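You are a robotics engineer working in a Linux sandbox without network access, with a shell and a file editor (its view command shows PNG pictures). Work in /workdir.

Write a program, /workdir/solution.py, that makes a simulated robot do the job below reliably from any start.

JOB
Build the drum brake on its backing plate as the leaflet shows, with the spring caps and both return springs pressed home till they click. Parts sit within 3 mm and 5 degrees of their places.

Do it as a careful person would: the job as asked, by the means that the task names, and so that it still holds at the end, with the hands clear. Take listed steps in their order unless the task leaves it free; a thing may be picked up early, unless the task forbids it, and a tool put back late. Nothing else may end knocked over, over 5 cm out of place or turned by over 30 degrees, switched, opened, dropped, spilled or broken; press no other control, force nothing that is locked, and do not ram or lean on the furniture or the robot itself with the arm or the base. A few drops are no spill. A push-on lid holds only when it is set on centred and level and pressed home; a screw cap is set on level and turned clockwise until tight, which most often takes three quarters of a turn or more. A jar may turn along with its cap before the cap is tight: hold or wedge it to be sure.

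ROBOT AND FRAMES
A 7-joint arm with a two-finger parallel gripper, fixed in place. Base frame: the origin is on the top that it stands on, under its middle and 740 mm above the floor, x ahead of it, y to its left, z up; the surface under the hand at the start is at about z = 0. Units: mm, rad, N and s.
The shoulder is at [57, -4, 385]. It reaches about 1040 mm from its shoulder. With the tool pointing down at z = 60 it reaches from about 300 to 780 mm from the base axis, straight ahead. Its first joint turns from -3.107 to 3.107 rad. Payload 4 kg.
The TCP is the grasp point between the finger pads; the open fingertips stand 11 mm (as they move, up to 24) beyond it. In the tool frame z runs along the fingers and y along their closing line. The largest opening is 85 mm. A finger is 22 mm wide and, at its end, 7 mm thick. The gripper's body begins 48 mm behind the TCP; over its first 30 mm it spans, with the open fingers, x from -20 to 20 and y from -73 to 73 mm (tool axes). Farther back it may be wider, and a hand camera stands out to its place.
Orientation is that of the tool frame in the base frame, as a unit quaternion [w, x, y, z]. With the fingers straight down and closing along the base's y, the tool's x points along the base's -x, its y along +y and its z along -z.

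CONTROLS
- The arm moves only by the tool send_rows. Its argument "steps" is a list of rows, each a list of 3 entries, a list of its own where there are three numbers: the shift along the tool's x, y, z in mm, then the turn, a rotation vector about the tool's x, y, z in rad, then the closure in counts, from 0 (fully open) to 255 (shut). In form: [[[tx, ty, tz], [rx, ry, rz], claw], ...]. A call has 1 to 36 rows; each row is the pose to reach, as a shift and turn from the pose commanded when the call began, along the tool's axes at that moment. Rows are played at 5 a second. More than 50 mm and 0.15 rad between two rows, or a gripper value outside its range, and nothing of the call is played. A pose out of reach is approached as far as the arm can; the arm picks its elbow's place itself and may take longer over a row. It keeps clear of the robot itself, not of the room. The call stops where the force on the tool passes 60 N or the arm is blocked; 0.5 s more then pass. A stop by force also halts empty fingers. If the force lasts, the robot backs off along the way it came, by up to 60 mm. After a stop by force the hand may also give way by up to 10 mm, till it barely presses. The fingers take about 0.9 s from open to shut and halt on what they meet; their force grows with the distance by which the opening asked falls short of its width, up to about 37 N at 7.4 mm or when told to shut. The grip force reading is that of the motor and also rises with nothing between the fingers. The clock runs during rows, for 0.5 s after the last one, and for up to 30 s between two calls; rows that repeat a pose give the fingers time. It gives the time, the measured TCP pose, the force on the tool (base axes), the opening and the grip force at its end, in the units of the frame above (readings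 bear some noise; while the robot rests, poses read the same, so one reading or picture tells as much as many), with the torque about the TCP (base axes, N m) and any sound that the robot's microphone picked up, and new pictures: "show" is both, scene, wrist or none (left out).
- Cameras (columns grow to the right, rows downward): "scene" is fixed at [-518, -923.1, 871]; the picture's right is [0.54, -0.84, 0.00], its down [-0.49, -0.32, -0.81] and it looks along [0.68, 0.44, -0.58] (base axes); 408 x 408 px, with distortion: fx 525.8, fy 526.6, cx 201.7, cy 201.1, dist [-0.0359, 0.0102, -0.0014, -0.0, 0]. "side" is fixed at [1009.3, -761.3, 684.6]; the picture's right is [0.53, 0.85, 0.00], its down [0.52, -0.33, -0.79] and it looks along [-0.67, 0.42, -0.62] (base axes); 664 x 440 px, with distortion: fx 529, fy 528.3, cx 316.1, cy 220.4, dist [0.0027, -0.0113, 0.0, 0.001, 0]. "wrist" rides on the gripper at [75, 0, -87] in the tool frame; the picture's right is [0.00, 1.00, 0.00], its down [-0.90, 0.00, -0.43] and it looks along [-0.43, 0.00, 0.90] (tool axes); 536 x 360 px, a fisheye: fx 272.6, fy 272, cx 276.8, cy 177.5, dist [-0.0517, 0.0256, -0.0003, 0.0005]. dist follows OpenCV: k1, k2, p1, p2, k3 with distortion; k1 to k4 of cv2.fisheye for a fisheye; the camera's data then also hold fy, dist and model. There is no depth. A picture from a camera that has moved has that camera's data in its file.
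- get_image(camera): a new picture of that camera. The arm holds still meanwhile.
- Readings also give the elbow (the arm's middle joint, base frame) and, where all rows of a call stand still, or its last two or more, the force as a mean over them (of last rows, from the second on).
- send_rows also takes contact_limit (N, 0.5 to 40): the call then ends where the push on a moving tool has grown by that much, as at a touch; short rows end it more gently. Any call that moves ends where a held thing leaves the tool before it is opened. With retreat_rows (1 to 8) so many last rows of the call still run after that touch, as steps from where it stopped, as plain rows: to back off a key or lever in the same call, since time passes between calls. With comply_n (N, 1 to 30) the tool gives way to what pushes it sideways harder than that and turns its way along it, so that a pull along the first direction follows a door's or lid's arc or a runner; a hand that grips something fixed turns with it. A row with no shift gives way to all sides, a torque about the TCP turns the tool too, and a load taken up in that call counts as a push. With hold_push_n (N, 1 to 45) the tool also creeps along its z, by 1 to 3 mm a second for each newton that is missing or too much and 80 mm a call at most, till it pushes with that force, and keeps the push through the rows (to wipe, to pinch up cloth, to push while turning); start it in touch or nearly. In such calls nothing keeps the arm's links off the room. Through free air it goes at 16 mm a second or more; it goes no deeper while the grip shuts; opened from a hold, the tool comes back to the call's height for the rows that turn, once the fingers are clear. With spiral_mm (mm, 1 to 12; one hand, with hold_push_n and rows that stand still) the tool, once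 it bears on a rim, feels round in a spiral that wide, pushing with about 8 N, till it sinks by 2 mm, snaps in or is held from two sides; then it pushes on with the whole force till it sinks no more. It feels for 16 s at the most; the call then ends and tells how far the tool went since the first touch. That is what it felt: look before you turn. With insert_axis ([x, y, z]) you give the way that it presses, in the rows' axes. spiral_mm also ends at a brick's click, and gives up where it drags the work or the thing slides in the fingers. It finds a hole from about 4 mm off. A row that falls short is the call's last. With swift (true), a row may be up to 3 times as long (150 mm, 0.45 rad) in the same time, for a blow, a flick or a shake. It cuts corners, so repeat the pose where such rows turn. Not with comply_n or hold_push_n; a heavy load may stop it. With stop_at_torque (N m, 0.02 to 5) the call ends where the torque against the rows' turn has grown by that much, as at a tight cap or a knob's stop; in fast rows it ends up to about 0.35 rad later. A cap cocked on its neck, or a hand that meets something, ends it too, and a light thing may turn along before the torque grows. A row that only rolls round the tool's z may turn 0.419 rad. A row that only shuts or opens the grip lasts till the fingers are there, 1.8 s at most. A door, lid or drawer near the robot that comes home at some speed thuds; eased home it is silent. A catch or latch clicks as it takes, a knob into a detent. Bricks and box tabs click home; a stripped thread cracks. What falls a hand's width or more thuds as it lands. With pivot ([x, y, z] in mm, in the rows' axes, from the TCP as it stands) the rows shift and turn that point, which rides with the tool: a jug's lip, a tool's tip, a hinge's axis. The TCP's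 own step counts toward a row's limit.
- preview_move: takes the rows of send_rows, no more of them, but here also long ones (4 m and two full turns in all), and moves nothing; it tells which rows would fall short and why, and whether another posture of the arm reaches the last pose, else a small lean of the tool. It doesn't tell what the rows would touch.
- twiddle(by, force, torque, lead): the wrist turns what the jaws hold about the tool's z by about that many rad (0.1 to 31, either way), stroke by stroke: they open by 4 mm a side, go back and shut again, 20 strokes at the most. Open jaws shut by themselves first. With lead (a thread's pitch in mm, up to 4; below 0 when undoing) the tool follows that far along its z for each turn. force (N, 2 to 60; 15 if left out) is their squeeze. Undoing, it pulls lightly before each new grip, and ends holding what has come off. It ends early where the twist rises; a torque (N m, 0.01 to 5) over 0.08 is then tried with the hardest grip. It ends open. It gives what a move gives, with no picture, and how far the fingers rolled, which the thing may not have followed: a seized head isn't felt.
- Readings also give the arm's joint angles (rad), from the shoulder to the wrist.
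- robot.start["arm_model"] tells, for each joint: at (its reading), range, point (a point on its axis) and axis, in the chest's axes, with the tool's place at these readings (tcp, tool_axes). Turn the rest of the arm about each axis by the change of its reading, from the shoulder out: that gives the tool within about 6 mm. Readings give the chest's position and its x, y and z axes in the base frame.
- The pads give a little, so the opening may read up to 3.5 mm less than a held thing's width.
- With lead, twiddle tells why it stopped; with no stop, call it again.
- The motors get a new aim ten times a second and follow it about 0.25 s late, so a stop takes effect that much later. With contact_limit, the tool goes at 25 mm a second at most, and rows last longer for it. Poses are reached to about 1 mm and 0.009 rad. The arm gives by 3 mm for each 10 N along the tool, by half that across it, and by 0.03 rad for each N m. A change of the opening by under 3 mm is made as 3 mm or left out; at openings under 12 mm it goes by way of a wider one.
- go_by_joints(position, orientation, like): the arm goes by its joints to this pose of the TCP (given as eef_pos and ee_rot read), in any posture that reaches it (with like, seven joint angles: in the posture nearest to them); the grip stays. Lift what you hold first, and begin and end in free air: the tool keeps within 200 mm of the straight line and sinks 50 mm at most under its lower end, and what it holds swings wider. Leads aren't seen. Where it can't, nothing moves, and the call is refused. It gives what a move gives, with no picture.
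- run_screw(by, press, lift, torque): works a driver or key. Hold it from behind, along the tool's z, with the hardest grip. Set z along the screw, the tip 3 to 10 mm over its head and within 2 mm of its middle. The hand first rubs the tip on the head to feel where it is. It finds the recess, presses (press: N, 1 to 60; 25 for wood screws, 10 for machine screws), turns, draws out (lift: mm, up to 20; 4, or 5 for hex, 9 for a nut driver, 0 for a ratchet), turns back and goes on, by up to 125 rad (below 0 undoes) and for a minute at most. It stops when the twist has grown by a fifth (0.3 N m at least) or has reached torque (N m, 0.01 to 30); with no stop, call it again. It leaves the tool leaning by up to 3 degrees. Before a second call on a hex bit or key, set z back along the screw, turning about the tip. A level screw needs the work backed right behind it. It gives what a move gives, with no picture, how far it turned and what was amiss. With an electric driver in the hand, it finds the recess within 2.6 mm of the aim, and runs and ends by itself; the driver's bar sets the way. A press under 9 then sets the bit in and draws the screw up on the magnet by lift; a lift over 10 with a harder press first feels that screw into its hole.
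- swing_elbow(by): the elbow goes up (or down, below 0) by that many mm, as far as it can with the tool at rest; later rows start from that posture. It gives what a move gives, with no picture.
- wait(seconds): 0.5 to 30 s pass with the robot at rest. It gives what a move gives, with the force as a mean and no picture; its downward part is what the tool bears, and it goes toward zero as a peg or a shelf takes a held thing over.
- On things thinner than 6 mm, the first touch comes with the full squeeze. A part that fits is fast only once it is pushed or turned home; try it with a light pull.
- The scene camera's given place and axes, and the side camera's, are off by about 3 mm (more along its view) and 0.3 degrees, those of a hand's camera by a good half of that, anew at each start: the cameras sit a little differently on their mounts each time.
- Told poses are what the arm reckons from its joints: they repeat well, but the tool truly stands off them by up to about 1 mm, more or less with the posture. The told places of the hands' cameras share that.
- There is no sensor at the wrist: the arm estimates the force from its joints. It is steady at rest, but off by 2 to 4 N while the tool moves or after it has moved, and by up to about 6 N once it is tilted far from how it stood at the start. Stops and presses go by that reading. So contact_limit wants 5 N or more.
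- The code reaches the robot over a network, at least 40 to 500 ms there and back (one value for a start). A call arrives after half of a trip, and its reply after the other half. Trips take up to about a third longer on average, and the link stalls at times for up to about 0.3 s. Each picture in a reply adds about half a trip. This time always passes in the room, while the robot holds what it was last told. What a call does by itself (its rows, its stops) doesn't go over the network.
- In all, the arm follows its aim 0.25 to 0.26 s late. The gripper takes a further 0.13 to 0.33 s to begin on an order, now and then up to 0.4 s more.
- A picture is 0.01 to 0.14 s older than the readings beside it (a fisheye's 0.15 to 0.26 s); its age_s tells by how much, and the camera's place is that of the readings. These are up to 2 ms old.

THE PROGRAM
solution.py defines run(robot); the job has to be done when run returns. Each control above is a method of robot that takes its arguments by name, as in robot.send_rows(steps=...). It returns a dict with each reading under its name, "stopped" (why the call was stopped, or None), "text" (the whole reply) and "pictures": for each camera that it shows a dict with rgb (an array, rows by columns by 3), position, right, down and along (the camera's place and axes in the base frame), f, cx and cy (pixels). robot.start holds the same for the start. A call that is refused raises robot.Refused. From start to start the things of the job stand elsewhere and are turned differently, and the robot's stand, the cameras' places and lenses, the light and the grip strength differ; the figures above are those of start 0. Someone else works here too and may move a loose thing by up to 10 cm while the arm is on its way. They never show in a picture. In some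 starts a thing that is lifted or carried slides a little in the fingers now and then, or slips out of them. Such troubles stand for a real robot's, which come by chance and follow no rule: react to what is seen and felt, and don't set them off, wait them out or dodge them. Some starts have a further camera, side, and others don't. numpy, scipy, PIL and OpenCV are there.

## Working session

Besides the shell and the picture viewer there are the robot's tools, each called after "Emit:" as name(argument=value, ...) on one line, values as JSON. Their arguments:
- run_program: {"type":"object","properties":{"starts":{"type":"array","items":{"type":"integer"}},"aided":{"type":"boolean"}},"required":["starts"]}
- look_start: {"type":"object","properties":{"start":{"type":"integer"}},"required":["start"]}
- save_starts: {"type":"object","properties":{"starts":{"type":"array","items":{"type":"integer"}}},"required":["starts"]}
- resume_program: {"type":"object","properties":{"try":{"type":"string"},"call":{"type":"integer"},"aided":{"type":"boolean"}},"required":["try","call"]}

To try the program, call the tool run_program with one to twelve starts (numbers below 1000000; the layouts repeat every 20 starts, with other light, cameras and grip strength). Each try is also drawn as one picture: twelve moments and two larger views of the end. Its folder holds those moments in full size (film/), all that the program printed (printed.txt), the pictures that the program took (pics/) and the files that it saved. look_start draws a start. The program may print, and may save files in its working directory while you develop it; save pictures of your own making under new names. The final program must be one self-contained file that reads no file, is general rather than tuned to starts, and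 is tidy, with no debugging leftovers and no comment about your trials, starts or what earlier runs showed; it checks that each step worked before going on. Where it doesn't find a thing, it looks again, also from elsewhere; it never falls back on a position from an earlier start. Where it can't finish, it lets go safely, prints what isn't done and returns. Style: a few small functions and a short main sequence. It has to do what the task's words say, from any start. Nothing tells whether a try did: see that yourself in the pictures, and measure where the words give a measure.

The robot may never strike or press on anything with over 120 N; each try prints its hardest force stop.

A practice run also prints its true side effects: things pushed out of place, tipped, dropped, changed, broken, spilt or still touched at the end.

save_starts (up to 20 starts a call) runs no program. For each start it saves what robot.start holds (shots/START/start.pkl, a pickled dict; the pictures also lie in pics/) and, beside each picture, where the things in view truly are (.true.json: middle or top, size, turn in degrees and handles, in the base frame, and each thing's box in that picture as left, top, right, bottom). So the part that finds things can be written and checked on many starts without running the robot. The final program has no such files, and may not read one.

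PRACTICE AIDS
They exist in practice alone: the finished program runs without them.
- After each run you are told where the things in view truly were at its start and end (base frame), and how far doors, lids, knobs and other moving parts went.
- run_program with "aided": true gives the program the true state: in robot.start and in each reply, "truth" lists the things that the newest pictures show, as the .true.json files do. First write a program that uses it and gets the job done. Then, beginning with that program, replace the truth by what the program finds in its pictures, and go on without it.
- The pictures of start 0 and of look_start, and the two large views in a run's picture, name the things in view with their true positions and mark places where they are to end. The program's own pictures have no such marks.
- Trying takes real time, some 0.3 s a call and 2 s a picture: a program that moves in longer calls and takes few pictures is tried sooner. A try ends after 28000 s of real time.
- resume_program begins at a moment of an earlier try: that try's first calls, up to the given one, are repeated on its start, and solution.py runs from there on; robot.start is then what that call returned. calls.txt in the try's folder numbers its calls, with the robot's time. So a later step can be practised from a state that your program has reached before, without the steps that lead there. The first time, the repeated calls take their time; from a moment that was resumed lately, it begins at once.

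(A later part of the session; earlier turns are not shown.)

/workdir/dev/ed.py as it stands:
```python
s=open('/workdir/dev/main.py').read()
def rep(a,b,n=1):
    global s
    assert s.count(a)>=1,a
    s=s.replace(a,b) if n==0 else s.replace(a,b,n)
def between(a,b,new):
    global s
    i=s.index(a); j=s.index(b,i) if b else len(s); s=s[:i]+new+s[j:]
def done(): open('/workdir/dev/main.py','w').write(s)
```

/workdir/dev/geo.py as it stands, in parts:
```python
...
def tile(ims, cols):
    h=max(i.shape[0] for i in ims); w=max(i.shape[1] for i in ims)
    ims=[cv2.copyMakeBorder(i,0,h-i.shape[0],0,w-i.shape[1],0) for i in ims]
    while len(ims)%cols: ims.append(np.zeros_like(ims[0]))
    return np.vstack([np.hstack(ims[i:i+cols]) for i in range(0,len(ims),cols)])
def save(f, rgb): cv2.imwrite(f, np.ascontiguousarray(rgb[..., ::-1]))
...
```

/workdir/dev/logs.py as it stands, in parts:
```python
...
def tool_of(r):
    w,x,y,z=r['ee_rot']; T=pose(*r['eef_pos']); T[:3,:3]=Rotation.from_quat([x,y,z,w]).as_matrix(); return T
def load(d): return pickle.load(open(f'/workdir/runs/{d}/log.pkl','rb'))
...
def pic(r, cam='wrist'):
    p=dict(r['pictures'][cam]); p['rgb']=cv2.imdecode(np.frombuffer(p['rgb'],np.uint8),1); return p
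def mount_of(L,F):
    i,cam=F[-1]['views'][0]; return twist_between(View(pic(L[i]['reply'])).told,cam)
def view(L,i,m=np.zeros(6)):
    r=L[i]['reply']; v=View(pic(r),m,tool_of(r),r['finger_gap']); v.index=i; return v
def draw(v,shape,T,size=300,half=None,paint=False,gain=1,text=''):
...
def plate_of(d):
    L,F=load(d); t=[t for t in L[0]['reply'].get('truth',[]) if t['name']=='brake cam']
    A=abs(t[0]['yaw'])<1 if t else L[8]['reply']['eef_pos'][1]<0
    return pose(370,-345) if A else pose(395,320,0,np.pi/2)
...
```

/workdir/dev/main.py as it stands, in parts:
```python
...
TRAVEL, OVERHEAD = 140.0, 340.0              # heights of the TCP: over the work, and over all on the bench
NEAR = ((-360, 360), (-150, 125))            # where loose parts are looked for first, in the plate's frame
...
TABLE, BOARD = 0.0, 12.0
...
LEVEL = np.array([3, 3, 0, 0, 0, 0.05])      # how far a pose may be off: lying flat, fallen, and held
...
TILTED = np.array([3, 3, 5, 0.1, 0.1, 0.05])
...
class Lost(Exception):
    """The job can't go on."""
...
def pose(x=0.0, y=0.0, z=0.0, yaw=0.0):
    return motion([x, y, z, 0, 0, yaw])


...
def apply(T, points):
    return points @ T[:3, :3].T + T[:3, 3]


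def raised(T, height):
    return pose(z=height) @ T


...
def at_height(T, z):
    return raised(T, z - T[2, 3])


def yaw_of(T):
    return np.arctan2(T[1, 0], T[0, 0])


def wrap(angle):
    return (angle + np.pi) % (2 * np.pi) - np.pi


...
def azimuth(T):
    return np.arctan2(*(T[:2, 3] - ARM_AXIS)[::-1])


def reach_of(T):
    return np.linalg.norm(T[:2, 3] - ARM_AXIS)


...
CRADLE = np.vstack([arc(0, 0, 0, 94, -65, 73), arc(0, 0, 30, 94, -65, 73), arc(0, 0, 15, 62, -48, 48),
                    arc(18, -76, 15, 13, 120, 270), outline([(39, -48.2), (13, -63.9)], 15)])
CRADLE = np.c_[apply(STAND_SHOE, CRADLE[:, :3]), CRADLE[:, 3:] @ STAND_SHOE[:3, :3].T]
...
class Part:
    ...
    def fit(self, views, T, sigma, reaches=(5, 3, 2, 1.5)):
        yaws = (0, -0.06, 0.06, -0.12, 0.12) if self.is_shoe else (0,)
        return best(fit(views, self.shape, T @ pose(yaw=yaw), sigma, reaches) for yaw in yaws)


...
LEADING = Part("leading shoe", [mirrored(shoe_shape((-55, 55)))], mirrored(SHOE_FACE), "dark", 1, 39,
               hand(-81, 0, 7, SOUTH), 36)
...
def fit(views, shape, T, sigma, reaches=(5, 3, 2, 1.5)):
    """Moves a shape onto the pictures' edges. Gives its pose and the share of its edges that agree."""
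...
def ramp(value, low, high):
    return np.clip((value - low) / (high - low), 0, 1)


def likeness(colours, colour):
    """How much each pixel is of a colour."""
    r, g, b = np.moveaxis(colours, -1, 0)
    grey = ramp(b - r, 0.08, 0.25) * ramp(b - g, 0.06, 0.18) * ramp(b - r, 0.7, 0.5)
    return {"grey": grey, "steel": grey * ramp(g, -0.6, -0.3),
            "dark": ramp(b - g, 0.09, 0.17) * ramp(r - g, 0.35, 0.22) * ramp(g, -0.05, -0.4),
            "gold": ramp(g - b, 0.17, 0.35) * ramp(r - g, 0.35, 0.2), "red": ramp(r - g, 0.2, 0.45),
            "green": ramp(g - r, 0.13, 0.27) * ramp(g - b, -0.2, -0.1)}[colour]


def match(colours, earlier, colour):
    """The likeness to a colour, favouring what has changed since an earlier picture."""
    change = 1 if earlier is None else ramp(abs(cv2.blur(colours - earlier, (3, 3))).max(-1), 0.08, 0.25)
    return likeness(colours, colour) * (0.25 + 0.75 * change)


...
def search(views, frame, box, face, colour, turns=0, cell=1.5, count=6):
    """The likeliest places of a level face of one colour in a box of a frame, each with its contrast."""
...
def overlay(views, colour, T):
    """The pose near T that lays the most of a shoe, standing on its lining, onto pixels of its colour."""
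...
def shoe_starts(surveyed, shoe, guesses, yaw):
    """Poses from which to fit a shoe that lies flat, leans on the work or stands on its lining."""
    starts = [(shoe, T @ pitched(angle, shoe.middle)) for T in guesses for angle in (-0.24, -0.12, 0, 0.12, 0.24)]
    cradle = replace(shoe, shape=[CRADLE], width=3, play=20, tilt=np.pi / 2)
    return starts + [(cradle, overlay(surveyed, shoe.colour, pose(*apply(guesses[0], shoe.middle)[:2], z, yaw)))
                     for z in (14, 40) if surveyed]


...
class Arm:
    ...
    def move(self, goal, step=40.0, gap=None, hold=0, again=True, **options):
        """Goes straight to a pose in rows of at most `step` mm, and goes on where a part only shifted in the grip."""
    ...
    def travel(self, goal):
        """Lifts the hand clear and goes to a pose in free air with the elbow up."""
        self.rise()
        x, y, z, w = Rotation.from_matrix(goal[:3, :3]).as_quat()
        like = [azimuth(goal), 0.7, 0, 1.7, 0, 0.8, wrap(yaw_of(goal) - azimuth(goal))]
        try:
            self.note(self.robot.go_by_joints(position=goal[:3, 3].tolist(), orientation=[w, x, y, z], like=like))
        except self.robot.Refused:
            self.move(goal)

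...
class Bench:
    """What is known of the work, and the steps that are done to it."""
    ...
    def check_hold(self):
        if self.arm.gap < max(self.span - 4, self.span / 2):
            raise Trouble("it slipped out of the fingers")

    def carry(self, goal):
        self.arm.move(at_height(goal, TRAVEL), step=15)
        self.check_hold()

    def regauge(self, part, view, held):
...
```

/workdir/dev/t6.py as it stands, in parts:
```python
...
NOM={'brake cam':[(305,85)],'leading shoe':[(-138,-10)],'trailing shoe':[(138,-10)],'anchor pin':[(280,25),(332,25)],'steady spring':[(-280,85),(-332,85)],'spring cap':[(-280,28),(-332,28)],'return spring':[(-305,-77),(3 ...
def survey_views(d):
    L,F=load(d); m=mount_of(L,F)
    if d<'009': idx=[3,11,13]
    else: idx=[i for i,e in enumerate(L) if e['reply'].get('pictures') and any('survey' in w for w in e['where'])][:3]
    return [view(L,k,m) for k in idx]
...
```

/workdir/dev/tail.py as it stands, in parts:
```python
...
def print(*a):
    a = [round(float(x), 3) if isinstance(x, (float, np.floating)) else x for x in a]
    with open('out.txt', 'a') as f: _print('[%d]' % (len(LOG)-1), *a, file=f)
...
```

View /workdir/pics/a0.png

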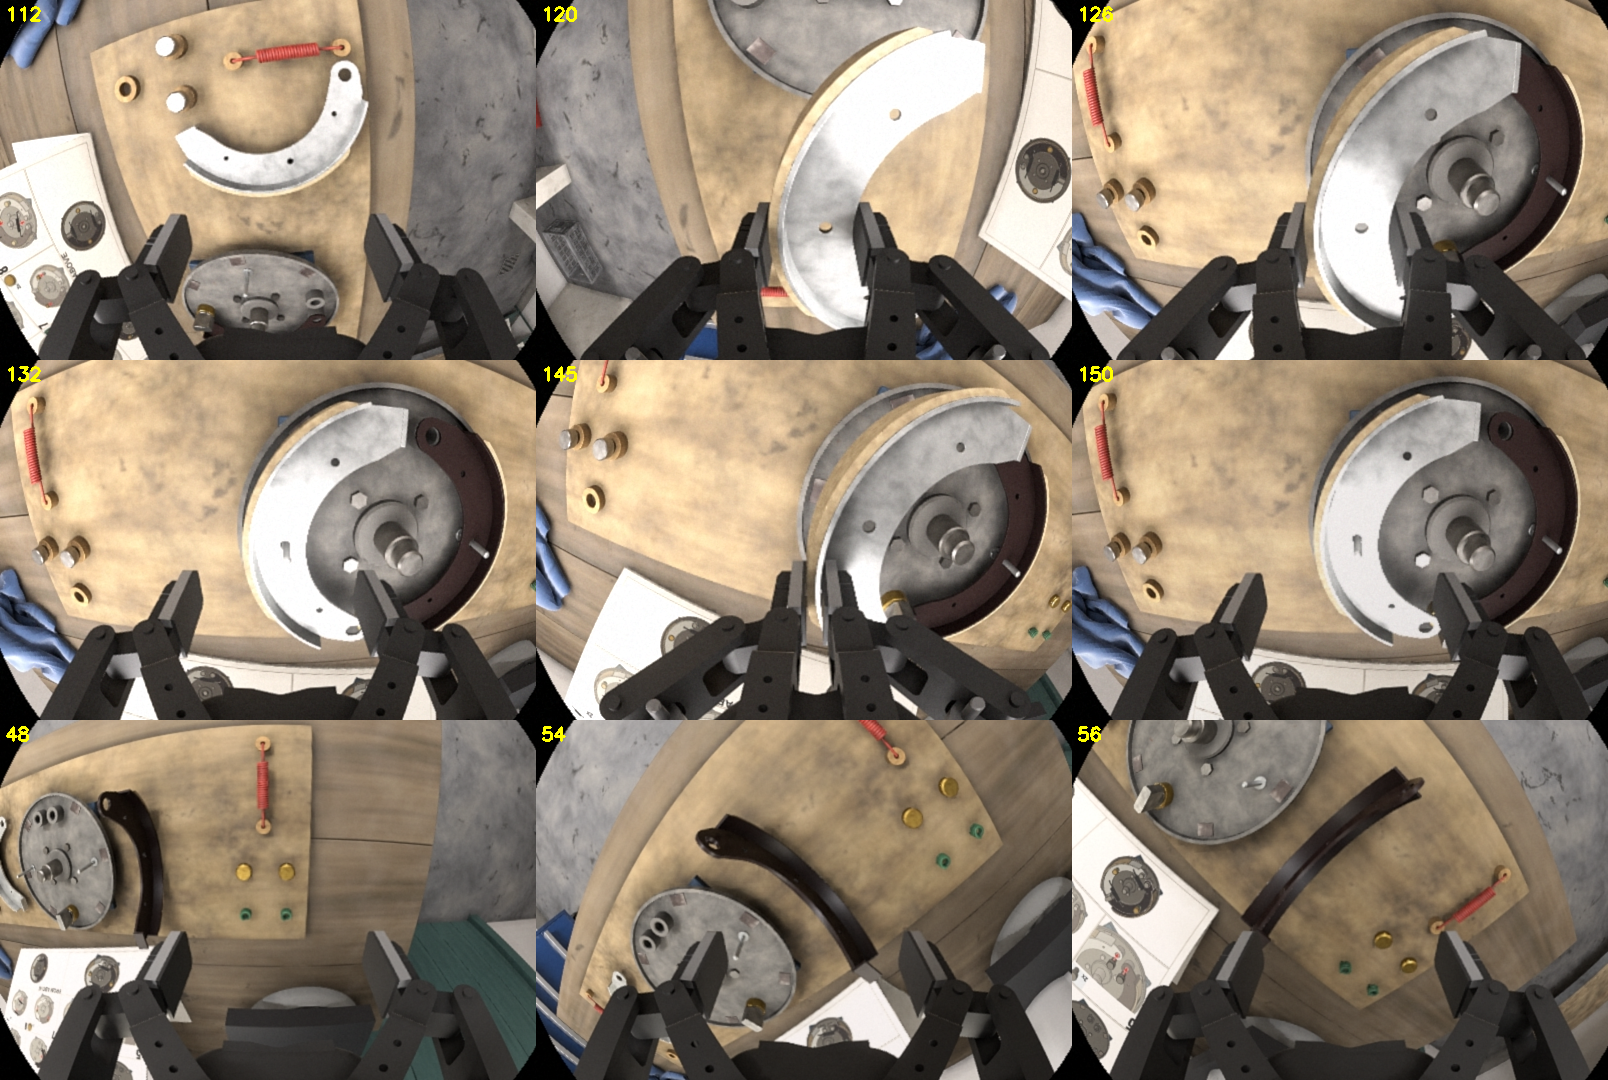

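```bash
cd /workdir/dev; export OMP_NUM_THREADS=1 OPENBLAS_NUM_THREADS=1; cat > t18.py <<'EOF'
from logs import *
L,F=load('019_start70'); m=mount_of(L,F)
sv=[view(L,i,m) for i in (48,50,52)]
ea=[view(L,i,m) for i,e in enumerate(L) if e['reply'].get('pictures') and any('survey' in w for w in e['where']) and i<45][-3:]
for a,b in zip(sv,ea): a.earlier=b
vs=[view(L,i,m) for i in (54,56)]
lie=replace(LEADING, shape=[CRADLE], width=3, play=20, tilt=np.pi / 2)
T=overlay(sv,'dark',pose(138-70,-359,14,0)); print(T)
T=overlay(sv,'dark',pose(200,-359,14,0)); print(T)
T1,s=lie.fit(vs,T,TILTED,(8,4)); T1,s=lie.fit(vs,T1,TILTED); print(T1[:3,3],s)
G,s=lie.fit(vs,pose(212,-350,12),TILTED,(8,4)); G,s=lie.fit(vs,G,TILTED); print(G,s)
ims=[draw(v,lie.shape,X,380) for X in (T,G) for v in sv[:2]+vs]
ims+=[cv2.resize((255*np.float32(match(v.light,v.earlier.light if v.earlier else None,'dark'))).astype(np.uint8)[...,None].repeat(3,2),(380,380)) for v in sv[:2]+vs]
geo.save('/workdir/pics/a0.png',geo.tile(ims,4))
EOF
python t18.py
```

```text
[[   0.82    0.04    0.58  194.01]
 [  -0.      1.     -0.07 -327.07]
 [  -0.58    0.05    0.81   13.65]
 [   0.      0.      0.      1.  ]]
[[   0.83    0.02    0.56  194.82]
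 [   0.02    1.     -0.07 -326.19]
 [  -0.56    0.07    0.83   13.69]
 [   0.      0.      0.      1.  ]]
[ 195.25 -336.43   12.92] 0.29205607476635514
[[   1.     -0.03    0.02  211.26]
 [   0.03    1.      0.02 -350.79]
 [  -0.02   -0.02    1.      6.97]
 [   0.      0.      0.      1.  ]] 0.7050691244239631
```

View /workdir/pics/a0.png

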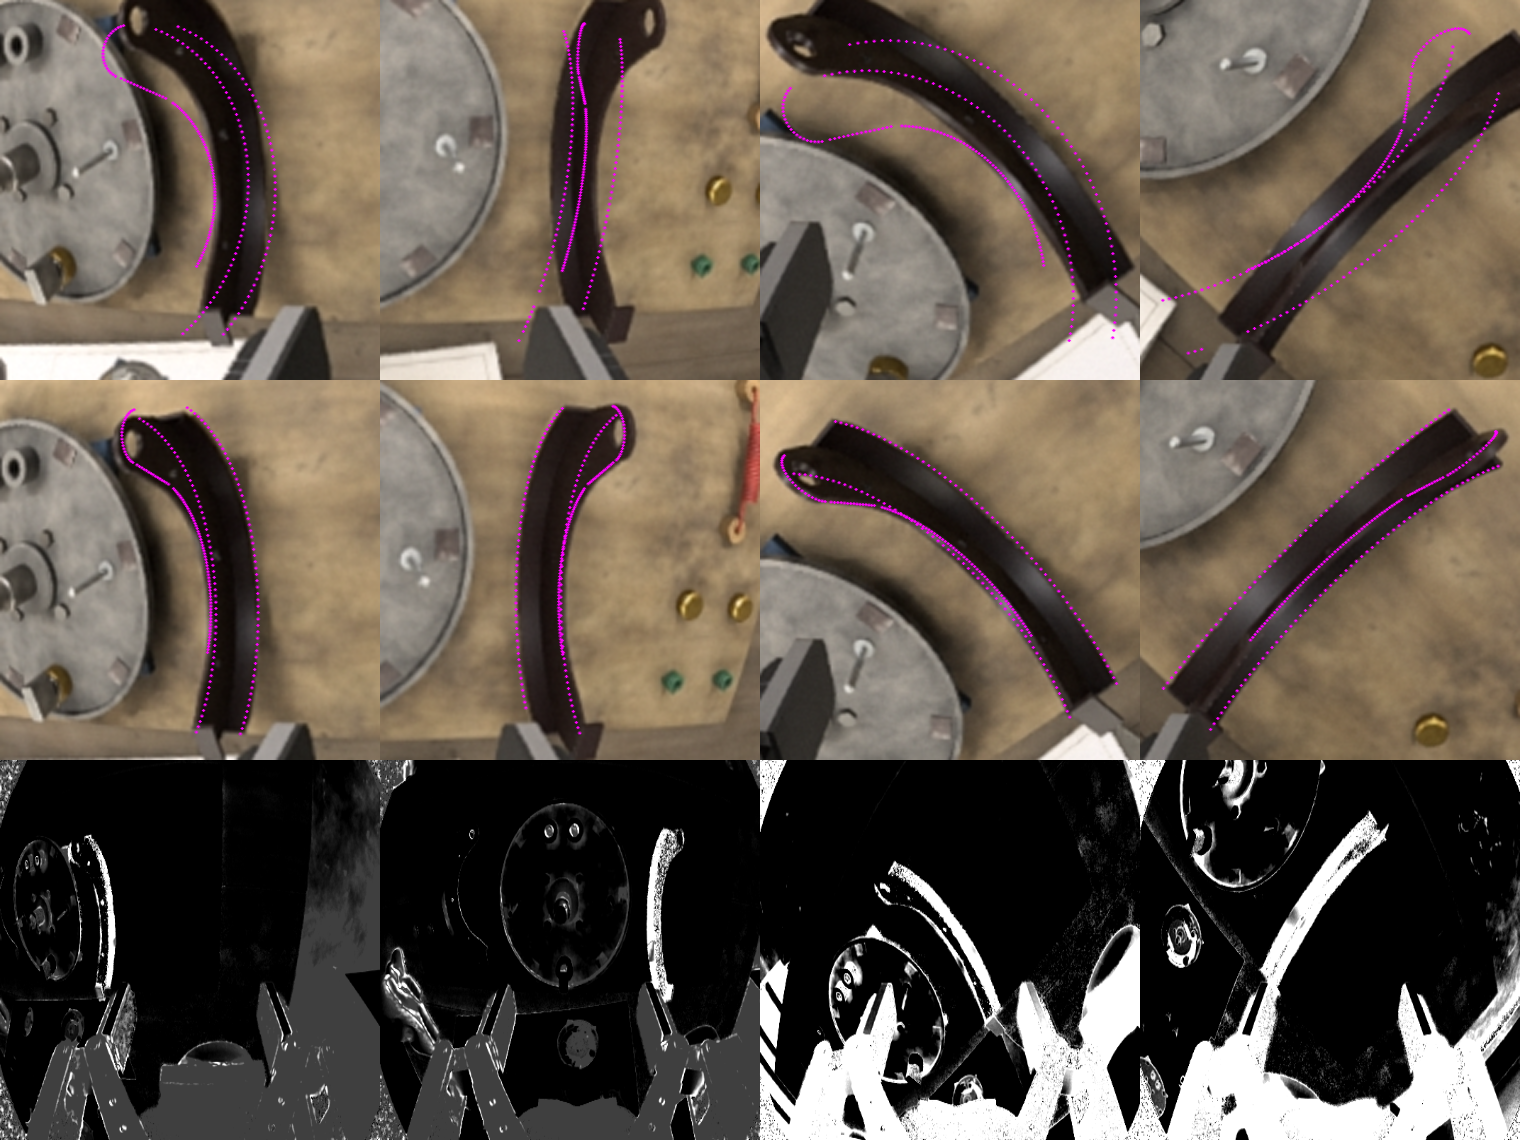

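```bash
cd /workdir/dev; export OMP_NUM_THREADS=1 OPENBLAS_NUM_THREADS=1; cat t3.py | head -40; cat > /tmp/e.py <<'EOF'
import sys; sys.path.insert(0,'/workdir/dev')
from ed import *
rep('''    return {"grey": grey, "steel": grey * ramp(g, -0.6, -0.3),
            "dark": ramp(b - g, 0.09, 0.17) * ramp(r - g, 0.35, 0.22) * ramp(g, -0.05, -0.4),
''','''    dark = ramp(b - g, 0.09, 0.17) * ramp(r - g, 0.35, 0.22) * ramp(g, -0.05, -0.4)
    return {"grey": grey, "steel": grey * ramp(g, -0.6, -0.3), "dark": np.maximum(dark, ramp(g, -1.1, -1.5)),
''')
rep("for z in (14, 40) if surveyed","for z in (10, 39) if surveyed")
done()
EOF
python /tmp/e.py; python t18.py; time python t13.py 'leading'
```

```text
from t6 import *
import time
for d in dirs(sys.argv[1]):
    vs=survey_views(d); P=plate_of(d); out=d[9:].ljust(2); t=time.time()
    for n,p in PARTS.items():
        c=search(vs,raised(P,BOARD+p.rest),NEAR,p.face,p.colour,p.turns,count=5); good=[];bad=[]
        for T,q in c:
            S,f=p.fit(vs,T,LEVEL); e=min(np.linalg.norm(apply(np.linalg.inv(P),S[:3,3])[:2]-x) for x in NOM[n])
            (good if e<3 and (p.turns!=1 or abs(wrap(yaw_of(S)-yaw_of(P)))<.03) else bad).append((q,f))
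        b=max(bad,key=lambda x:x[0]*x[1]); g=min(good,key=lambda x:x[0]*x[1]) if len(good)>=len(NOM[n]) else (0,0)
        out+='|%2d*%2d %2d*%2d'%tuple(min(99,100*x) for x in g+b)
    print(out,round(time.time()-t,1))
[[   1.     -0.05    0.05  208.68]
 [   0.06    0.97   -0.23 -326.36]
 [  -0.04    0.23    0.97   13.38]
 [   0.      0.      0.      1.  ]]
[[   1.     -0.05    0.06  208.3 ]
 [   0.06    0.97   -0.22 -326.84]
 [  -0.05    0.22    0.97   13.28]
 [   0.      0.      0.      1.  ]]
[ 210.64 -336.76    7.13] 0.6435185185185185
[[   1.     -0.03    0.02  211.26]
 [   0.03    1.      0.02 -350.79]
 [  -0.02   -0.02    1.      6.97]
 [   0.      0.      0.      1.  ]] 0.7050691244239631
166 017/57:54   leading shoe  true tilt  62 z  83 | tilt  60 err [ 0.2  6.  -1.4] score 0.55 t 20 BAD
167 017/57:58   leading shoe  true tilt  62 z  83 | tilt  61 err [0.2 4.6 0.4] score 0.57 t 20 BAD
168 017/57:62   leading shoe  true tilt  62 z  83 | tilt  60 err [-0.2  5.6 -0.2] score 0.56 t 18 BAD
169 017/57:72   leading shoe  true tilt  62 z  83 | tilt  62 err [-1.7  6.9  1.7] score 0.60 t 18 BAD
170 017/57:76   leading shoe  true tilt  62 z  83 | tilt  60 err [ 0.1  5.6 -1.6] score 0.57 t 19 BAD
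171 017/57:80   leading shoe  true tilt  62 z  83 | tilt  60 err [ 0.1  6.5 -0.9] score 0.55 t 19 BAD
174 017/57:98   leading shoe  true tilt  62 z  83 | tilt  60 err [-0.3 11.4 -0.7] score 0.62 t 18 BAD
10 of 17
real	3m0.176s
user	5m33.588s
sys	0m6.031s
```

```bash
cd /workdir/dev; export OMP_NUM_THREADS=1 OPENBLAS_NUM_THREADS=1; (python t3.py '015*' > a.out 2>&1 &) ; python t3.py '016* 019*'; sleep 5; cat a.out
```

```text
45|83*66 56*47|76*68 26*22|78*81 25*24|82*40 57*49|89*60  0*34|78*59 10*46|78*73 33*39 13.5
46|84*72 58*42|76*63 27*20|77*72 36*16|85*48 56*47|88*59  0*23|82*54 14*38|79*76 32*37 13.4
47|76*71 55*50|74*78 24*27|80*87 25*29|79*61 52*47|90*70  0*35|77*75 12*38|78*80 33*50 13.4
48|85*65 60*38|75*73 25*23|78*81 25*28|88*42 58*42|89*68  0*34|79*73 21*28|81*77 33*39 13.6
49|86*76 59*45|65*81 24*25|77*87 36*20|87*67 55*50|89*72  0*45|49*82 11*45|80*79 35*47 13.4
50|76*67 53*45|74*75 26*23|79*84 25*28|73*58 53*47|89*62  0*40|83*79 20*26|79*78 34*43 13.5
51|72*56 46*54|72*76 26*24|80*91 37*19|75*52 49*41|92*73  0*68|87*63 20*28|81*82 36*47 14.0
52|85*64 60*46|76*75 28*23|78*80 33*26|87*69 59*40|91*63  0*28|75*77 12*35|78*78 34*44 13.2
53|86*68 58*46|74*71 26*23|77*74 25*30|86*46 61*46|87*60  1*42|82*56 23*30|79*76 34*47 12.4
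54|80*76 56*42|76*70 26*20|77*78 24*25|80*47 37*46|90*70  6*29|53*79 15*32|71*82 32*42 12.4
55|76*71 56*45|73*80 27*21|79*86 25*29|81*58 37*49|93*66  0*43|86*75 11*46|80*78 33*48 12.7
56|82*69 58*43|75*75 25*29|77*86 25*23|84*56 55*47|92*70  0*45|82*73 28*28|77*81 35*41 12.6
65|76*76 51*50|73*79 27*24|79*84 25*28|73*61 55*45|91*66  0*19|88*77 15*36|79*77 35*49 12.7
66|84*72 59*45|72*78 22*35|78*91 25*35|88*61 57*47|90*62  0*51|81*73 21*33|79*77 37*48 13.2
67|78*73 51*30|68*78 21*23|73*82 22*73|77*58 40*40|85*61  0*32|53*82 12*28|79*76 34*44 12.4
68|83*77 57*49|74*80 28*27|81*88 33*31|86*61 58*45|92*65  0*60|84*66 26*33|79*79 37*45 12.8
69|83*72 46*49|59*76 23*28|79*86 25*72|86*61 51*48|87*70  0*30|61*79 19*30|82*80 33*48 12.1
70|81*57 55*45|75*72 20*25|78*86 24*27|79*52 55*47|88*68  0*45|82*77 20*30|79*77 35*42 13.1
35|85*72 60*40|73*74 23*23|78*74 36*14|86*58 56*31|88*52  0*37|87*73 22*24|81*76 34*37 13.5
36|84*67 47*42|60*79 23*24|76*79 25*73|85*59 51*39|81*58  0*31|54*70 13*47|78*77 34*45 13.6
37|84*65 58*42|75*72 25*25|80*86 25*31|83*53 50*47|88*66  0*50|82*68 23*22|82*77 36*44 13.1
38|54*64 38*49|73*82 25*25|80*86 35*16|51*55 43*47|90*63  0*51|85*77 11*45|80*74 35*45 13.8
39|84*82 43*45|60*75 24*24|75*88 24*50|85*56 52*36|89*68  0*29|61*80 21*30|80*77 35*45 13.6
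40|84*74 56*47|73*75 25*26|74*85 34*24|80*64 48*49|88*70  0*30|55*70 21*35|80*79 37*50 13.5
41|84*78 60*46|59*78 24*23|78*84 25*74|88*60 54*47|89*65  0*28|51*77 17*33|80*77 34*40 13.8
43|88*79 51*36|55*81 22*33|73*90 35*24|87*63 51*37|88*72 29*28|66*82 16*35|64*80 36*50 13.8
44|85*78 55*28| 0* 0 53*64|72*83 29*53|84*62 48*47|72*66  1*26|62*73 16*32|75*79 33*47 12.7
```

```bash
cd /workdir/dev; export OMP_NUM_THREADS=1 OPENBLAS_NUM_THREADS=1; grep -A8 '== leading' ../runs/015_start44/out.txt | cut -c1-150; cat > t19.py <<'EOF'
from t6 import *
d='015_start44'
vs=survey_views(d); P=plate_of(d); p=LEADING
c=search(vs,raised(P,BOARD+p.rest),NEAR,p.face,p.colour,p.turns,count=3); ims=[]
for T,q in c:
    S,f=p.fit(vs,T,LEVEL); print(apply(np.linalg.inv(P),T[:3,3]),apply(np.linalg.inv(P),S[:3,3]),yaw_of(S)-yaw_of(P),q,f,NOM[p.name])
    if not ims: ims=[draw(v,p.shape,S,380) for v in vs[:2]]+[(255*np.float32(match(v.light,None,'dark'))).astype(np.uint8)[...,None].repeat(3,2)[:,78:458].repeat(1,0) for v in vs[:2]]
ims=[cv2.resize(i,(380,380)) for i in ims]
geo.save('/workdir/pics/a0.png',geo.tile(ims,4))
EOF
python t19.py
```

```text
[28] == leading shoe
[35]   found [([232.0, -356.0], 0.84, 0.26)]
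[37]   seen [ 230.95 -355.17   12.  ] -0.006 0.925 0.718
[38]   at [ 231.29 -355.24   12.  ] 0.858 -0.217
[39]   gap 39.3
[43]   in hand [-0.89 -0.08 -0.57  0.    0.01  0.01] 0.885
[43]   plate [-0.19 -0.1   0.   -0.    0.    0.  ] 0.565
[45]   touch [ 0.48 -0.09  0.16] -3.2
[48]   placed [ 0.34  0.19 -0.    0.    0.   -0.  ] 0.898
[-145.5   -7.5   12. ] [-138.42  -10.64   12.  ] -0.07404712680226856 0.539672 0.6475694444444444 [(-138, -10)]
[-256.5  -99.    12. ] [-258.63 -100.27   12.  ] -1.765609138011083 0.23337136 0.16493055555555555 [(-138, -10)]
[-25.5  -9.   12. ] [-28.87  -8.9   12.  ] 0.7634911070756263 0.22759229 0.2791666666666667 [(-138, -10)]
```

View /workdir/pics/a0.png

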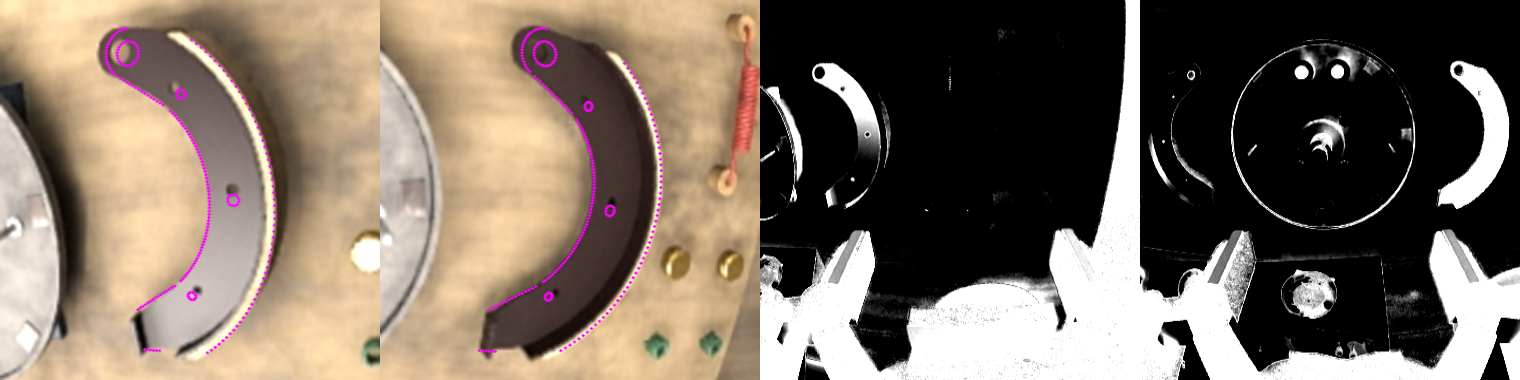

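```bash
cd /workdir/dev; python - <<'EOF'
from logs import *
L,F=load('019_start69')
for i in range(112,127):
    r=L[i]['reply']
    print(i,L[i]['where'][:3],np.array(r['eef_pos']),round(np.degrees(yaw_of(tool_of(r)))),np.array(r['joint angles']),r.get('stopped'),len(L[i]['args'].get('steps',[])))
print(L[119]['reply']['text'][:600]); print(L[120]['reply']['text'][:400])
print([j['range'] for j in L[0]['reply']['arm_model']['joints']] if 'joints' in L[0]['reply']['arm_model'] else L[0]['reply']['arm_model'])
EOF
```

```text
112 ['move:540', 'look:565', 'examine:696'] [ 596.5 -402.5  175.2] -8 [-0.57  1.09  0.23  0.81 -0.21  1.27  0.6 ] None 3
113 ['travel:553', 'approach:742', 'pick:763'] [ 569.4 -413.2  139.6] 105 [-0.77  1.1  -0.23  0.92  0.22  1.15  2.41] None 0
114 ['move:540', 'look:565', 'approach:744'] [ 569.7 -413.2   87.4] 105 [-0.77  1.17 -0.22  0.94  0.23  1.05  2.4 ] None 4
115 ['move:540', 'look:565', 'approach:753'] [ 569.9 -413.    42.2] 105 [-0.76  1.24 -0.21  0.94  0.24  0.99  2.4 ] None 14
116 ['move:540', 'set_fingers:562', 'pick:764'] [ 570.3 -413.    42.5] 105 [-0.76  1.24 -0.21  0.94  0.24  0.98  2.4 ] None 3
117 ['move:540', 'pick:776', 'fit_part:930'] [ 569.9 -413.8   62.8] 105 [-0.77  1.2  -0.22  0.94  0.24  1.01  2.4 ] None 4
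118 ['move:540', 'rise:559', 'pick:777'] [ 569.5 -413.2  139.4] 105 [-0.77  1.1  -0.24  0.92  0.23  1.14  2.4 ] None 4
119 ['move:540', 'carry:786', 'carry:1043'] [ 517.  -383.9  139.3] 177 [-1.18  1.57 -1.74  1.22  1.62  1.73  3.06] None 21
120 ['move:540', 'look:565', 'place:835'] [ 516.4 -384.1  138.7] 177 [-1.18  1.58 -1.76  1.22  1.64  1.74  3.06] None 9
121 ['move:540', 'rise:559', 'travel:549'] [ 516.4 -383.8  161.6] 177 [-1.18  1.52 -1.74  1.22  1.59  1.74  3.06] None 2
122 ['travel:553', 'spot_plate:627', 'plate_stayed:663'] [ 370.2 -345.2  230. ] -90 [-0.93  0.56 -0.12  1.71  0.08  0.87 -0.79] None 0
123 ['move:540', 'look:565', 'spot_plate:628'] [ 370.1 -345.2  229.8] -90 [-0.93  0.56 -0.12  1.71  0.08  0.87 -0.79] None 3
124 ['move:540', 'place:844', 'fit_part:932'] [ 370.1 -345.7  250. ] -90 [-0.93  0.54 -0.12  1.68  0.07  0.93 -0.79] None 4
125 ['move:540', 'carry:786', 'carry:1043'] [ 450.5 -345.9  140. ] -91 [-0.78  0.82 -0.08  1.54  0.07  0.81 -0.9 ] None 10
126 ['move:540', 'look:565', 'place:835'] [ 450.4 -345.7  111.4] -91 [-0.78  0.87 -0.07  1.55  0.07  0.75 -0.9 ] None 8
time: 446.2
eef_pos: [517.0, -383.9, 139.3]
ee_rot: [0.0, 0.024, 1.0, 0.002]
contact_force: [-1.3, 0.4, -1.2]
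torque: [0.0, -0.06, -0.04]
finger_gap: 39.2
gripper_force: 31.4
joint angles: [-1.182, 1.567, -1.74, 1.216, 1.623, 1.73, 3.061]
elbow: [208.1, -394.1, 393.0]
out of reach, approached as far as the arm can: row 10 (row 10: joint 7 at its end (1 is at the shoulder); short by 5.0 mm and 0.105 rad)
joints allow a turn about the tool's z of: [6.109, 0.0]
chest position: [-0.1, 0.0, 384.9]
chest axes: [[1.0, 0.0, 0.0], [0.0, 1.0, 0.0], [0.0, 0.0, 1.0]]
time: 447.2
eef_pos: [516.4, -384.1, 138.7]
ee_rot: [0.001, 0.024, 1.0, 0.002]
contact_force: [0.0, 1.3, -1.4]
torque: [-0.04, 0.19, 0.09]
finger_gap: 39.2
gripper_force: 31.5
joint angles: [-1.182, 1.58, -1.761, 1.218, 1.642, 1.744, 3.063]
elbow: [207.9, -394.0, 387.0]
out of reach, approached as far as the arm can: row 1 (row 1: joint 7 at its end (1 is at the shoulder); short by 4.0 mm and 0.05
{'at': [0.12531, 0.57142, 0.74892, 1.51983, -0.40404, 1.20899, -2.45289], 'range': [[-3.05433, 3.05433], [-2.19911, 2.19911], [-3.05433, 3.05433], [0.03491, 2.53073], [-3.05433, 3.05433], [-2.04204, 2.04204], [-3.05433, 3.05433]], 'point': [[60.0, 0.0, -128.3], [60.7, -5.3, 0.0], [174.4, 2.6, 177.0], [290.3, 21.9, 351.6], [444.0, -96.9, 275.7], [520.6, -159.7, 238.4], [520.9, -159.8, 70.9]], 'axis': [[0.0, 0.0, 1.0], [-0.125, 0.9922, 0.0], [-0.5366, -0.0676, -0.8411], [0.4766, 0.7983, -0.3682], [-0.7228, 0.5943, 0.3528], [0.635, 0.7725, -0.0004], [-0.0007, 0.0011, 1.0]], 'slides': [False, False, False, False, False, False, False], 'tcp': [521.0, -159.9, -71.1], 'tool_axes': [[-1.0, -0.0007, -0.0007], [-0.0007, 1.0, -0.0011], [0.0007, -0.0011, -1.0]]}
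```

```bash
cd /workdir/dev; cat > /tmp/e.py <<'EOF'
import sys; sys.path.insert(0,'/workdir/dev')
from ed import *
rep('''def reach_of(''','''def wrist_angle(tool):
    return wrap(yaw_of(tool) - azimuth(tool))


def reach_of(''')
rep("0.8, wrap(yaw_of(goal) - azimuth(goal))]","0.8, wrist_angle(goal)]")
rep('''        self.arm.move(at_height(goal, TRAVEL), step=15)
        self.check_hold()
''','''        """Takes the held part over a goal, by the joints where the short way round would overturn the wrist."""
        above = at_height(goal, TRAVEL)
        if abs(wrist_angle(above) - wrist_angle(self.arm.aim)) > np.pi:
            self.arm.travel(above)
        self.arm.move(above, step=15)
        self.check_hold()
''')
done()
EOF
python /tmp/e.py; cat > x5.py <<'EOF'

_search = search
def search(views, frame, box, face, *a, **k):
    return [] if views[0].tool is None else _search(views, frame, box, face, *a, **k)
def install(self, part, spot): raise Lost('enough')
Bench.install = install
EOF
cd ..; cat dev/main.py dev/tail.py dev/x5.py > solution.py; python -c "import solution"
```

```text
(no output)
```

Emit:
run_program(starts=[71,72,73], aided=true)

```text
start 71: the program ran to its end; ended at 41 s after 13 calls; force stops 0; side effects: none; picture: runs/020_start71/film.png
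truly, at the start (base frame, mm): brake cam middle [675.0, -260.0, 30.0], turned 0.0 degrees; leading brakeshoe middle [179.0, -352.0, 27.0], turned 0.0 degrees; anchor pin middle [650.0, -320.0, 26.0], turned 0.0 degrees; steady spring middle [90.0, -260.0, 20.0], turned 0.0 degrees; trailing brakeshoe middle [560.0, -353.0, 27.0], turned 0.0 degrees; anchor pin middle [702.0, -320.0, 26.0], turned 0.0 degrees; steady spring middle [38.0, -260.0, 20.0], turned 0.0 degrees; spring cap middle [90.0, -317.0, 17.0], turned 0.0 degrees; return spring middle [65.0, -422.0, 25.0], turned 90.0 degrees; spring cap middle [38.0, -317.0, 17.0], turned 0.0 degrees; return spring middle [675.0, -422.0, 25.0], turned 90.0 degrees; brake leaflet middle [433.0, -80.0, 133.0], turned 6.0 degrees; blue shorts middle [874.0, -155.0, 33.0], its own corners (two of the hem, then the upper outer ends) [[926.0, -164.0, 1.0], [921.0, -46.0, 1.0], [813.0, -32.0, 3.0], [786.0, -181.0, 3.0]], the middle of its top edge [858.0, -77.0, 1.0], 18% lying open
truly, at the end (base frame, mm): brake cam middle [675.0, -260.0, 30.0], turned 0.0 degrees; leading brakeshoe middle [179.0, -352.0, 27.0], turned 0.0 degrees; anchor pin middle [650.0, -320.0, 26.0], turned 0.0 degrees; steady spring middle [90.0, -260.0, 20.0], turned 0.0 degrees; trailing brakeshoe middle [560.0, -353.0, 27.0], turned 0.0 degrees; anchor pin middle [702.0, -320.0, 26.0], turned 0.0 degrees; steady spring middle [38.0, -260.0, 20.0], turned 0.0 degrees; spring cap middle [90.0, -317.0, 17.0], turned 0.0 degrees; return spring middle [65.0, -422.0, 25.0], turned 90.0 degrees; spring cap middle [38.0, -317.0, 17.0], turned 0.0 degrees; return spring middle [675.0, -422.0, 25.0], turned 90.0 degrees; backing plate middle [370.0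, -345.0, 47.0], turned 0.0 degrees; brake board middle [370.0, -355.0, 12.0], turned 0.0 degrees; brake leaflet middle [433.0, -80.0, 133.0], turned 6.0 degrees

start 72: the program ran to its end; ended at 41 s after 13 calls; force stops 0; side effects: none; picture: runs/020_start72/film.png
truly, at the start (base frame, mm): brake cam middle [675.0, -260.0, 30.0], turned 0.0 degrees; leading brakeshoe middle [179.0, -352.0, 27.0], turned 0.0 degrees; anchor pin middle [650.0, -320.0, 26.0], turned 0.0 degrees; steady spring middle [90.0, -260.0, 20.0], turned 0.0 degrees; trailing brakeshoe middle [560.0, -353.0, 27.0], turned 0.0 degrees; anchor pin middle [702.0, -320.0, 26.0], turned 0.0 degrees; steady spring middle [38.0, -260.0, 20.0], turned 0.0 degrees; spring cap middle [90.0, -317.0, 17.0], turned 0.0 degrees; return spring middle [65.0, -422.0, 25.0], turned 90.0 degrees; spring cap middle [38.0, -317.0, 17.0], turned 0.0 degrees; return spring middle [675.0, -422.0, 25.0], turned 90.0 degrees; brake leaflet middle [489.0, -79.0, 133.0], turned 1.0 degrees; blue shorts middle [874.0, -155.0, 33.0], its own corners (two of the hem, then the upper outer ends) [[926.0, -164.0, 1.0], [921.0, -46.0, 1.0], [813.0, -32.0, 3.0], [786.0, -181.0, 3.0]], the middle of its top edge [858.0, -77.0, 1.0], 18% lying open
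truly, at the end (base frame, mm): brake cam middle [675.0, -260.0, 30.0], turned 0.0 degrees; leading brakeshoe middle [179.0, -352.0, 27.0], turned 0.0 degrees; anchor pin middle [650.0, -320.0, 26.0], turned 0.0 degrees; steady spring middle [90.0, -260.0, 20.0], turned 0.0 degrees; trailing brakeshoe middle [560.0, -353.0, 27.0], turned 0.0 degrees; anchor pin middle [702.0, -320.0, 26.0], turned 0.0 degrees; steady spring middle [38.0, -260.0, 20.0], turned 0.0 degrees; spring cap middle [90.0, -317.0, 17.0], turned 0.0 degrees; return spring middle [65.0, -422.0, 25.0], turned 90.0 degrees; spring cap middle [38.0, -317.0, 17.0], turned 0.0 degrees; return spring middle [675.0, -422.0, 25.0], turned 90.0 degrees; backing plate middle [370.0, -345.0, 47.0], turned 0.0 degrees; brake board middle [370.0, -355.0, 12.0], turned 0.0 degrees; brake leaflet middle [489.0, -79.0, 133.0], turned 1.0 degrees

start 73: the program ran to its end; ended at 43 s after 12 calls; force stops 0; side effects: none; picture: runs/020_start73/film.png
truly, at the start (base frame, mm): brake cam middle [310.0, 625.0, 30.0], turned 90.0 degrees; leading brakeshoe middle [402.0, 129.0, 27.0], turned 90.0 degrees; anchor pin middle [370.0, 600.0, 26.0], turned 90.0 degrees; steady spring middle [310.0, 40.0, 20.0], turned 90.0 degrees; trailing brakeshoe middle [402.0, 511.0, 27.0], turned 90.0 degrees; anchor pin middle [370.0, 652.0, 26.0], turned 90.0 degrees; steady spring middle [310.0, -12.0, 20.0], turned 90.0 degrees; spring cap middle [367.0, 40.0, 17.0], turned 90.0 degrees; return spring middle [472.0, 15.0, 25.0], turned 180.0 degrees; spring cap middle [367.0, -12.0, 17.0], turned 90.0 degrees; return spring middle [472.0, 625.0, 25.0], turned 180.0 degrees; backing plate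 middle [395.0, 320.0, 47.0], turned 90.0 degrees; brake board middle [405.0, 320.0, 12.0], turned 90.0 degrees
truly, at the end (base frame, mm): brake cam middle [310.0, 625.0, 30.0], turned 90.0 degrees; leading brakeshoe middle [402.0, 129.0, 27.0], turned 90.0 degrees; anchor pin middle [370.0, 600.0, 26.0], turned 90.0 degrees; steady spring middle [310.0, 40.0, 20.0], turned 90.0 degrees; trailing brakeshoe middle [402.0, 511.0, 27.0], turned 90.0 degrees; anchor pin middle [370.0, 652.0, 26.0], turned 90.0 degrees; steady spring middle [310.0, -12.0, 20.0], turned 90.0 degrees; spring cap middle [367.0, 40.0, 17.0], turned 90.0 degrees; return spring middle [472.0, 15.0, 25.0], turned 180.0 degrees; spring cap middle [367.0, -12.0, 17.0], turned 90.0 degrees; return spring middle [472.0, 625.0, 25.0], turned 180.0 degrees; backing plate middle [395.0, 320.0, 47.0], turned 90.0 degrees; brake board middle [405.0, 320.0, 12.0], turned 90.0 degrees; brake leaflet middle [103.0, 361.0, 133.0], turned 92.0 degrees
```

```bash
cd /workdir; for d in runs/020*; do cat $d/out.txt | cut -c1-130 | grep -E 'plate|mount'; done
```

```text
[3] plate [ 374.47 -340.4     0.  ] -0.021 0.805
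[10] mount [ -1.03  -5.86  -1.78 -34.16   6.47   4.29] [ 371.87 -343.9     0.  ] -0.005 0.499
[3] plate [ 374.93 -348.11    0.  ] -0.009 0.712
[10] mount [-1.77  2.2   4.16 -1.6  -0.84  0.97] [ 370.26 -345.3    -0.  ] -0.002 0.894
[2] plate [397.18 317.9   -0.  ] 1.588 0.762
[9] mount [ 0.4   0.25 -5.52 -0.84  4.47  1.62] [395.27 320.36  -0.  ] 1.564 0.841
```

```bash
cd /workdir; for d in runs/01[5-9]*; do grep -E '^\[[0-9]+\] (plate|mount)' $d/out.txt | head -2 | tr '\n' ' ' | sed -E 's/ +/ /g' | cut -c1-170; echo; done | awk 'NF' | head -50
```

```text
[3] plate [ 371.9 -343.65 -0. ] 0.001 0.803 [9] mount [ 0.79 0.49 -1.15 -2.08 2.51 0.6 ] [ 369.64 -344.41 -0. ] 0.003 0.768 
[3] plate [394.25 320.12 -0. ] 1.566 0.805 [9] mount [-0.03 -0.89 -1.05 -2.1 0.94 0.97] [394.89 319.76 -0. ] 1.565 0.832 
[2] plate [ 372.7 -345.72 0. ] -0.002 0.872 [8] mount [ 1.27 0.56 0.61 -3.69 0.75 -0.95] [ 369.76 -345.15 0. ] -0.0 0.879 
[3] plate [392.91 320.47 -0. ] 1.566 0.901 [9] mount [ 1.72 0.61 -2.12 0.24 -1.22 -2.11] [394.29 319.15 0. ] 1.567 0.879 
[3] plate [ 372.25 -347.37 0. ] -0.005 0.828 [9] mount [ 0.71 1.17 2.58 -2.37 -2.58 -1.5 ] [ 370.16 -345.04 -0. ] -0.002 0.892 
[3] plate [ 370.78 -346.09 -0. ] -0.003 0.881 [9] mount [-0.68 -0.54 -0.91 -3.69 1.44 1.09] [ 370.32 -345.15 -0. ] -0.002 0.902 
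[3] plate [396.39 320.69 -0. ] 1.57 0.824 [9] mount [ 0.18 1.76 -0.03 0.73 -2.44 -1.07] [394.68 319.89 0. ] 1.571 0.868 
[3] plate [396.81 319.84 -0. ] 1.572 0.823 [9] mount [-0.33 0.48 0.2 -2.01 -3.07 -1.25] [394.82 319.79 -0. ] 1.572 0.903 
[3] plate [ 369.22 -345.99 -0. ] -0.002 0.867 [9] mount [-1.66 -0.28 -1.69 -2.28 0.82 1.59] [ 369.53 -345.32 0. ] -0.002 0.913 
[3] plate [397.52 323.15 0. ] 1.572 0.841 [9] mount [ 0.06 0. 0.49 -5.03 -0.46 -0.23] [395.66 321.06 0. ] 1.573 0.811 
[3] plate [ 369.77 -344.93 -0. ] 0.004 0.792 [9] mount [-0.23 -0.17 -1.29 -2.06 -1.87 -0.63] [ 369.67 -344.84 0. ] 0.004 0.776 
[3] plate [ 372.41 -346.23 0. ] -0.002 0.823 [9] mount [ 0.43 0.71 1.18 -4.32 1.3 0.49] [ 369.7 -345.24 -0. ] -0.0 0.884 
[3] plate [394.77 323.64 -0. ] 1.571 0.859 [9] mount [ 1.33 1.67 -1.93 -3.33 3.05 0.63] [394.77 319.85 -0. ] 1.574 0.819 
[3] plate [ 369.76 -344.8 -0. ] 0.0 0.92 [9] mount [-1.69 0.37 -3.35 -0.45 3.3 3.16] [ 369.76 -345.21 0. ] 0.0 0.888 
[3] plate [ 370.62 -344.66 -0. ] -0.001 0.889 [9] mount [-0.08 0.56 -1.5 -1.39 0.6 0.95] [ 369.72 -344.81 0. ] -0.002 0.837 
[3] plate [ 371.68 -346.14 -0. ] 0.002 0.907 [9] mount [ 0.29 1.68 -1.49 -2.4 -0.98 0.3 ] [ 369.79 -344.76 -0. ] 0.001 0.899 
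[3] plate [ 370.84 -342.54 -0. ] -0.002 0.846 [9] mount [-0.44 0.05 -1.28 1.73 3.21 1.71] [ 370.58 -344.46 -0. ] -0.001 0.847 
[3] plate [396.31 320.62 -0. ] 1.576 0.813 [9] mount [-0.53 2.66 -0.45 1.15 -0.27 0.17] [394.5 319.73 -0. ] 1.576 0.794 
[3] plate [ 370.98 -347.47 -0. ] -0.004 0.811 [9] mount [-0.77 0.9 -2.29 -4.82 -0.65 1.14] [ 370.35 -345.48 -0. ] -0.004 0.83 
[3] plate [ 370.76 -345.27 -0. ] -0.002 0.862 [9] mount [-1.49 0.43 -0.24 0.29 3.32 2.87] [ 369.82 -344.83 -0. ] -0.001 0.884 
[3] plate [398.05 324.69 -0. ] 1.572 0.813 [9] mount [-1.12 4.28 -0.58 -0.14 2.56 2.06] [395.36 321.25 -0. ] 1.571 0.842 
[3] plate [ 370.6 -345.06 0. ] 0.001 0.795 [9] mount [ 0.08 0.16 1.11 -0.16 1.24 0.63] [ 369.23 -345.37 -0. ] 0.002 0.816 
[3] plate [395.67 322.89 0. ] 1.566 0.846 [9] mount [ 0.61 1.1 0.91 -1.71 1.12 0.06] [394.94 320.39 0. ] 1.568 0.884 
[3] plate [ 369.31 -345.04 -0. ] -0.004 0.852 [9] mount [-0.5 -1.5 -1.38 -2.49 0.4 0.37] [ 369.91 -345.21 0. ] -0.003 0.87 
[3] plate [ 371.12 -344.79 -0. ] -0.001 0.909 [9] mount [-0.47 -0.16 -0.96 -0.98 2.07 1.15] [ 370.11 -344.81 -0. ] -0.002 0.906 
[3] plate [395.28 322.63 0. ] 1.566 0.828 [9] mount [ 2.53 -1.7 1.26 -5.98 -1.05 -2.42] [395.57 319.81 0. ] 1.571 0.868 
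[3] plate [392.94 320.34 -0. ] 1.569 0.777 [9] mount [-0.03 -2.06 -1.95 -3.05 3.36 0.88] [394.98 320.08 -0. ] 1.572 0.801 
[3] plate [396. 322.61 -0. ] 1.564 0.834 [9] mount [ 1.04 0.67 0.64 -4.05 0.55 -0.22] [395.39 319.64 -0. ] 1.565 0.879 
[3] plate [ 370.66 -345.78 -0. ] 0.003 0.652 [9] mount [-0.36 1.58 -6.47 -0.47 0.73 0.45] [ 370.19 -345.15 -0. ] 0.003 0.928 
[3] plate [ 370.72 -344.93 0. ] -0.001 0.789 [9] mount [-0.29 0.25 1.11 -0.1 2.42 1.73] [ 369.2 -345.38 -0. ] 0.001 0.82 
[3] plate [395.64 323.01 0. ] 1.566 0.87 [9] mount [ 0.39 0.94 0.81 -1.72 2.3 0.73] [395.07 320.46 0. ] 1.567 0.88 
[3] plate [395.27 322.67 0. ] 1.565 0.834 [9] mount [ 2.18 -1.51 1.28 -5.52 0.27 -1.71] [395.52 319.82 0. ] 1.571 0.879 
[3] plate [393.61 319.81 0. ] 1.57 0.79 [10] mount [ 0.55 -0.92 0.93 0.09 0.22 -0.15] [394.57 319.69 -0. ] 1.572 0.877 
[3] plate [ 370.38 -342.08 0. ] -0.001 0.888 [10] mount [-0.29 0.19 0.31 2.92 1.65 1.27] [ 369.55 -343.58 -0. ] -0.001 0.892 
[3] plate [ 371.1 -344.41 -0. ] 0.001 0.899 [10] mount [ 0.92 0.88 -2.5 -1.15 1.29 -0.98] [ 369.79 -344.99 0. ] 0.004 0.851 
[3] plate [399.05 320.83 0. ] 1.569 0.798 [10] mount [-1.43 0.66 2.32 -4.42 -1.32 0.5 ] [395.31 319.97 0. ] 1.571 0.909 
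[3] plate [ 371.22 -345.39 -0. ] -0.001 0.883 [10] mount [-0.78 0.45 -2.7 -1.06 4.17 2.89] [ 370.19 -345.62 -0. ] 0.0 0.91 
[2] plate [ 371.76 -346.39 -0. ] -0.002 0.86 [9] mount [-0.02 1.2 -4.96 -3.63 2.44 1.14] [ 369.94 -346.3 -0. ] -0.0 0.863 
```

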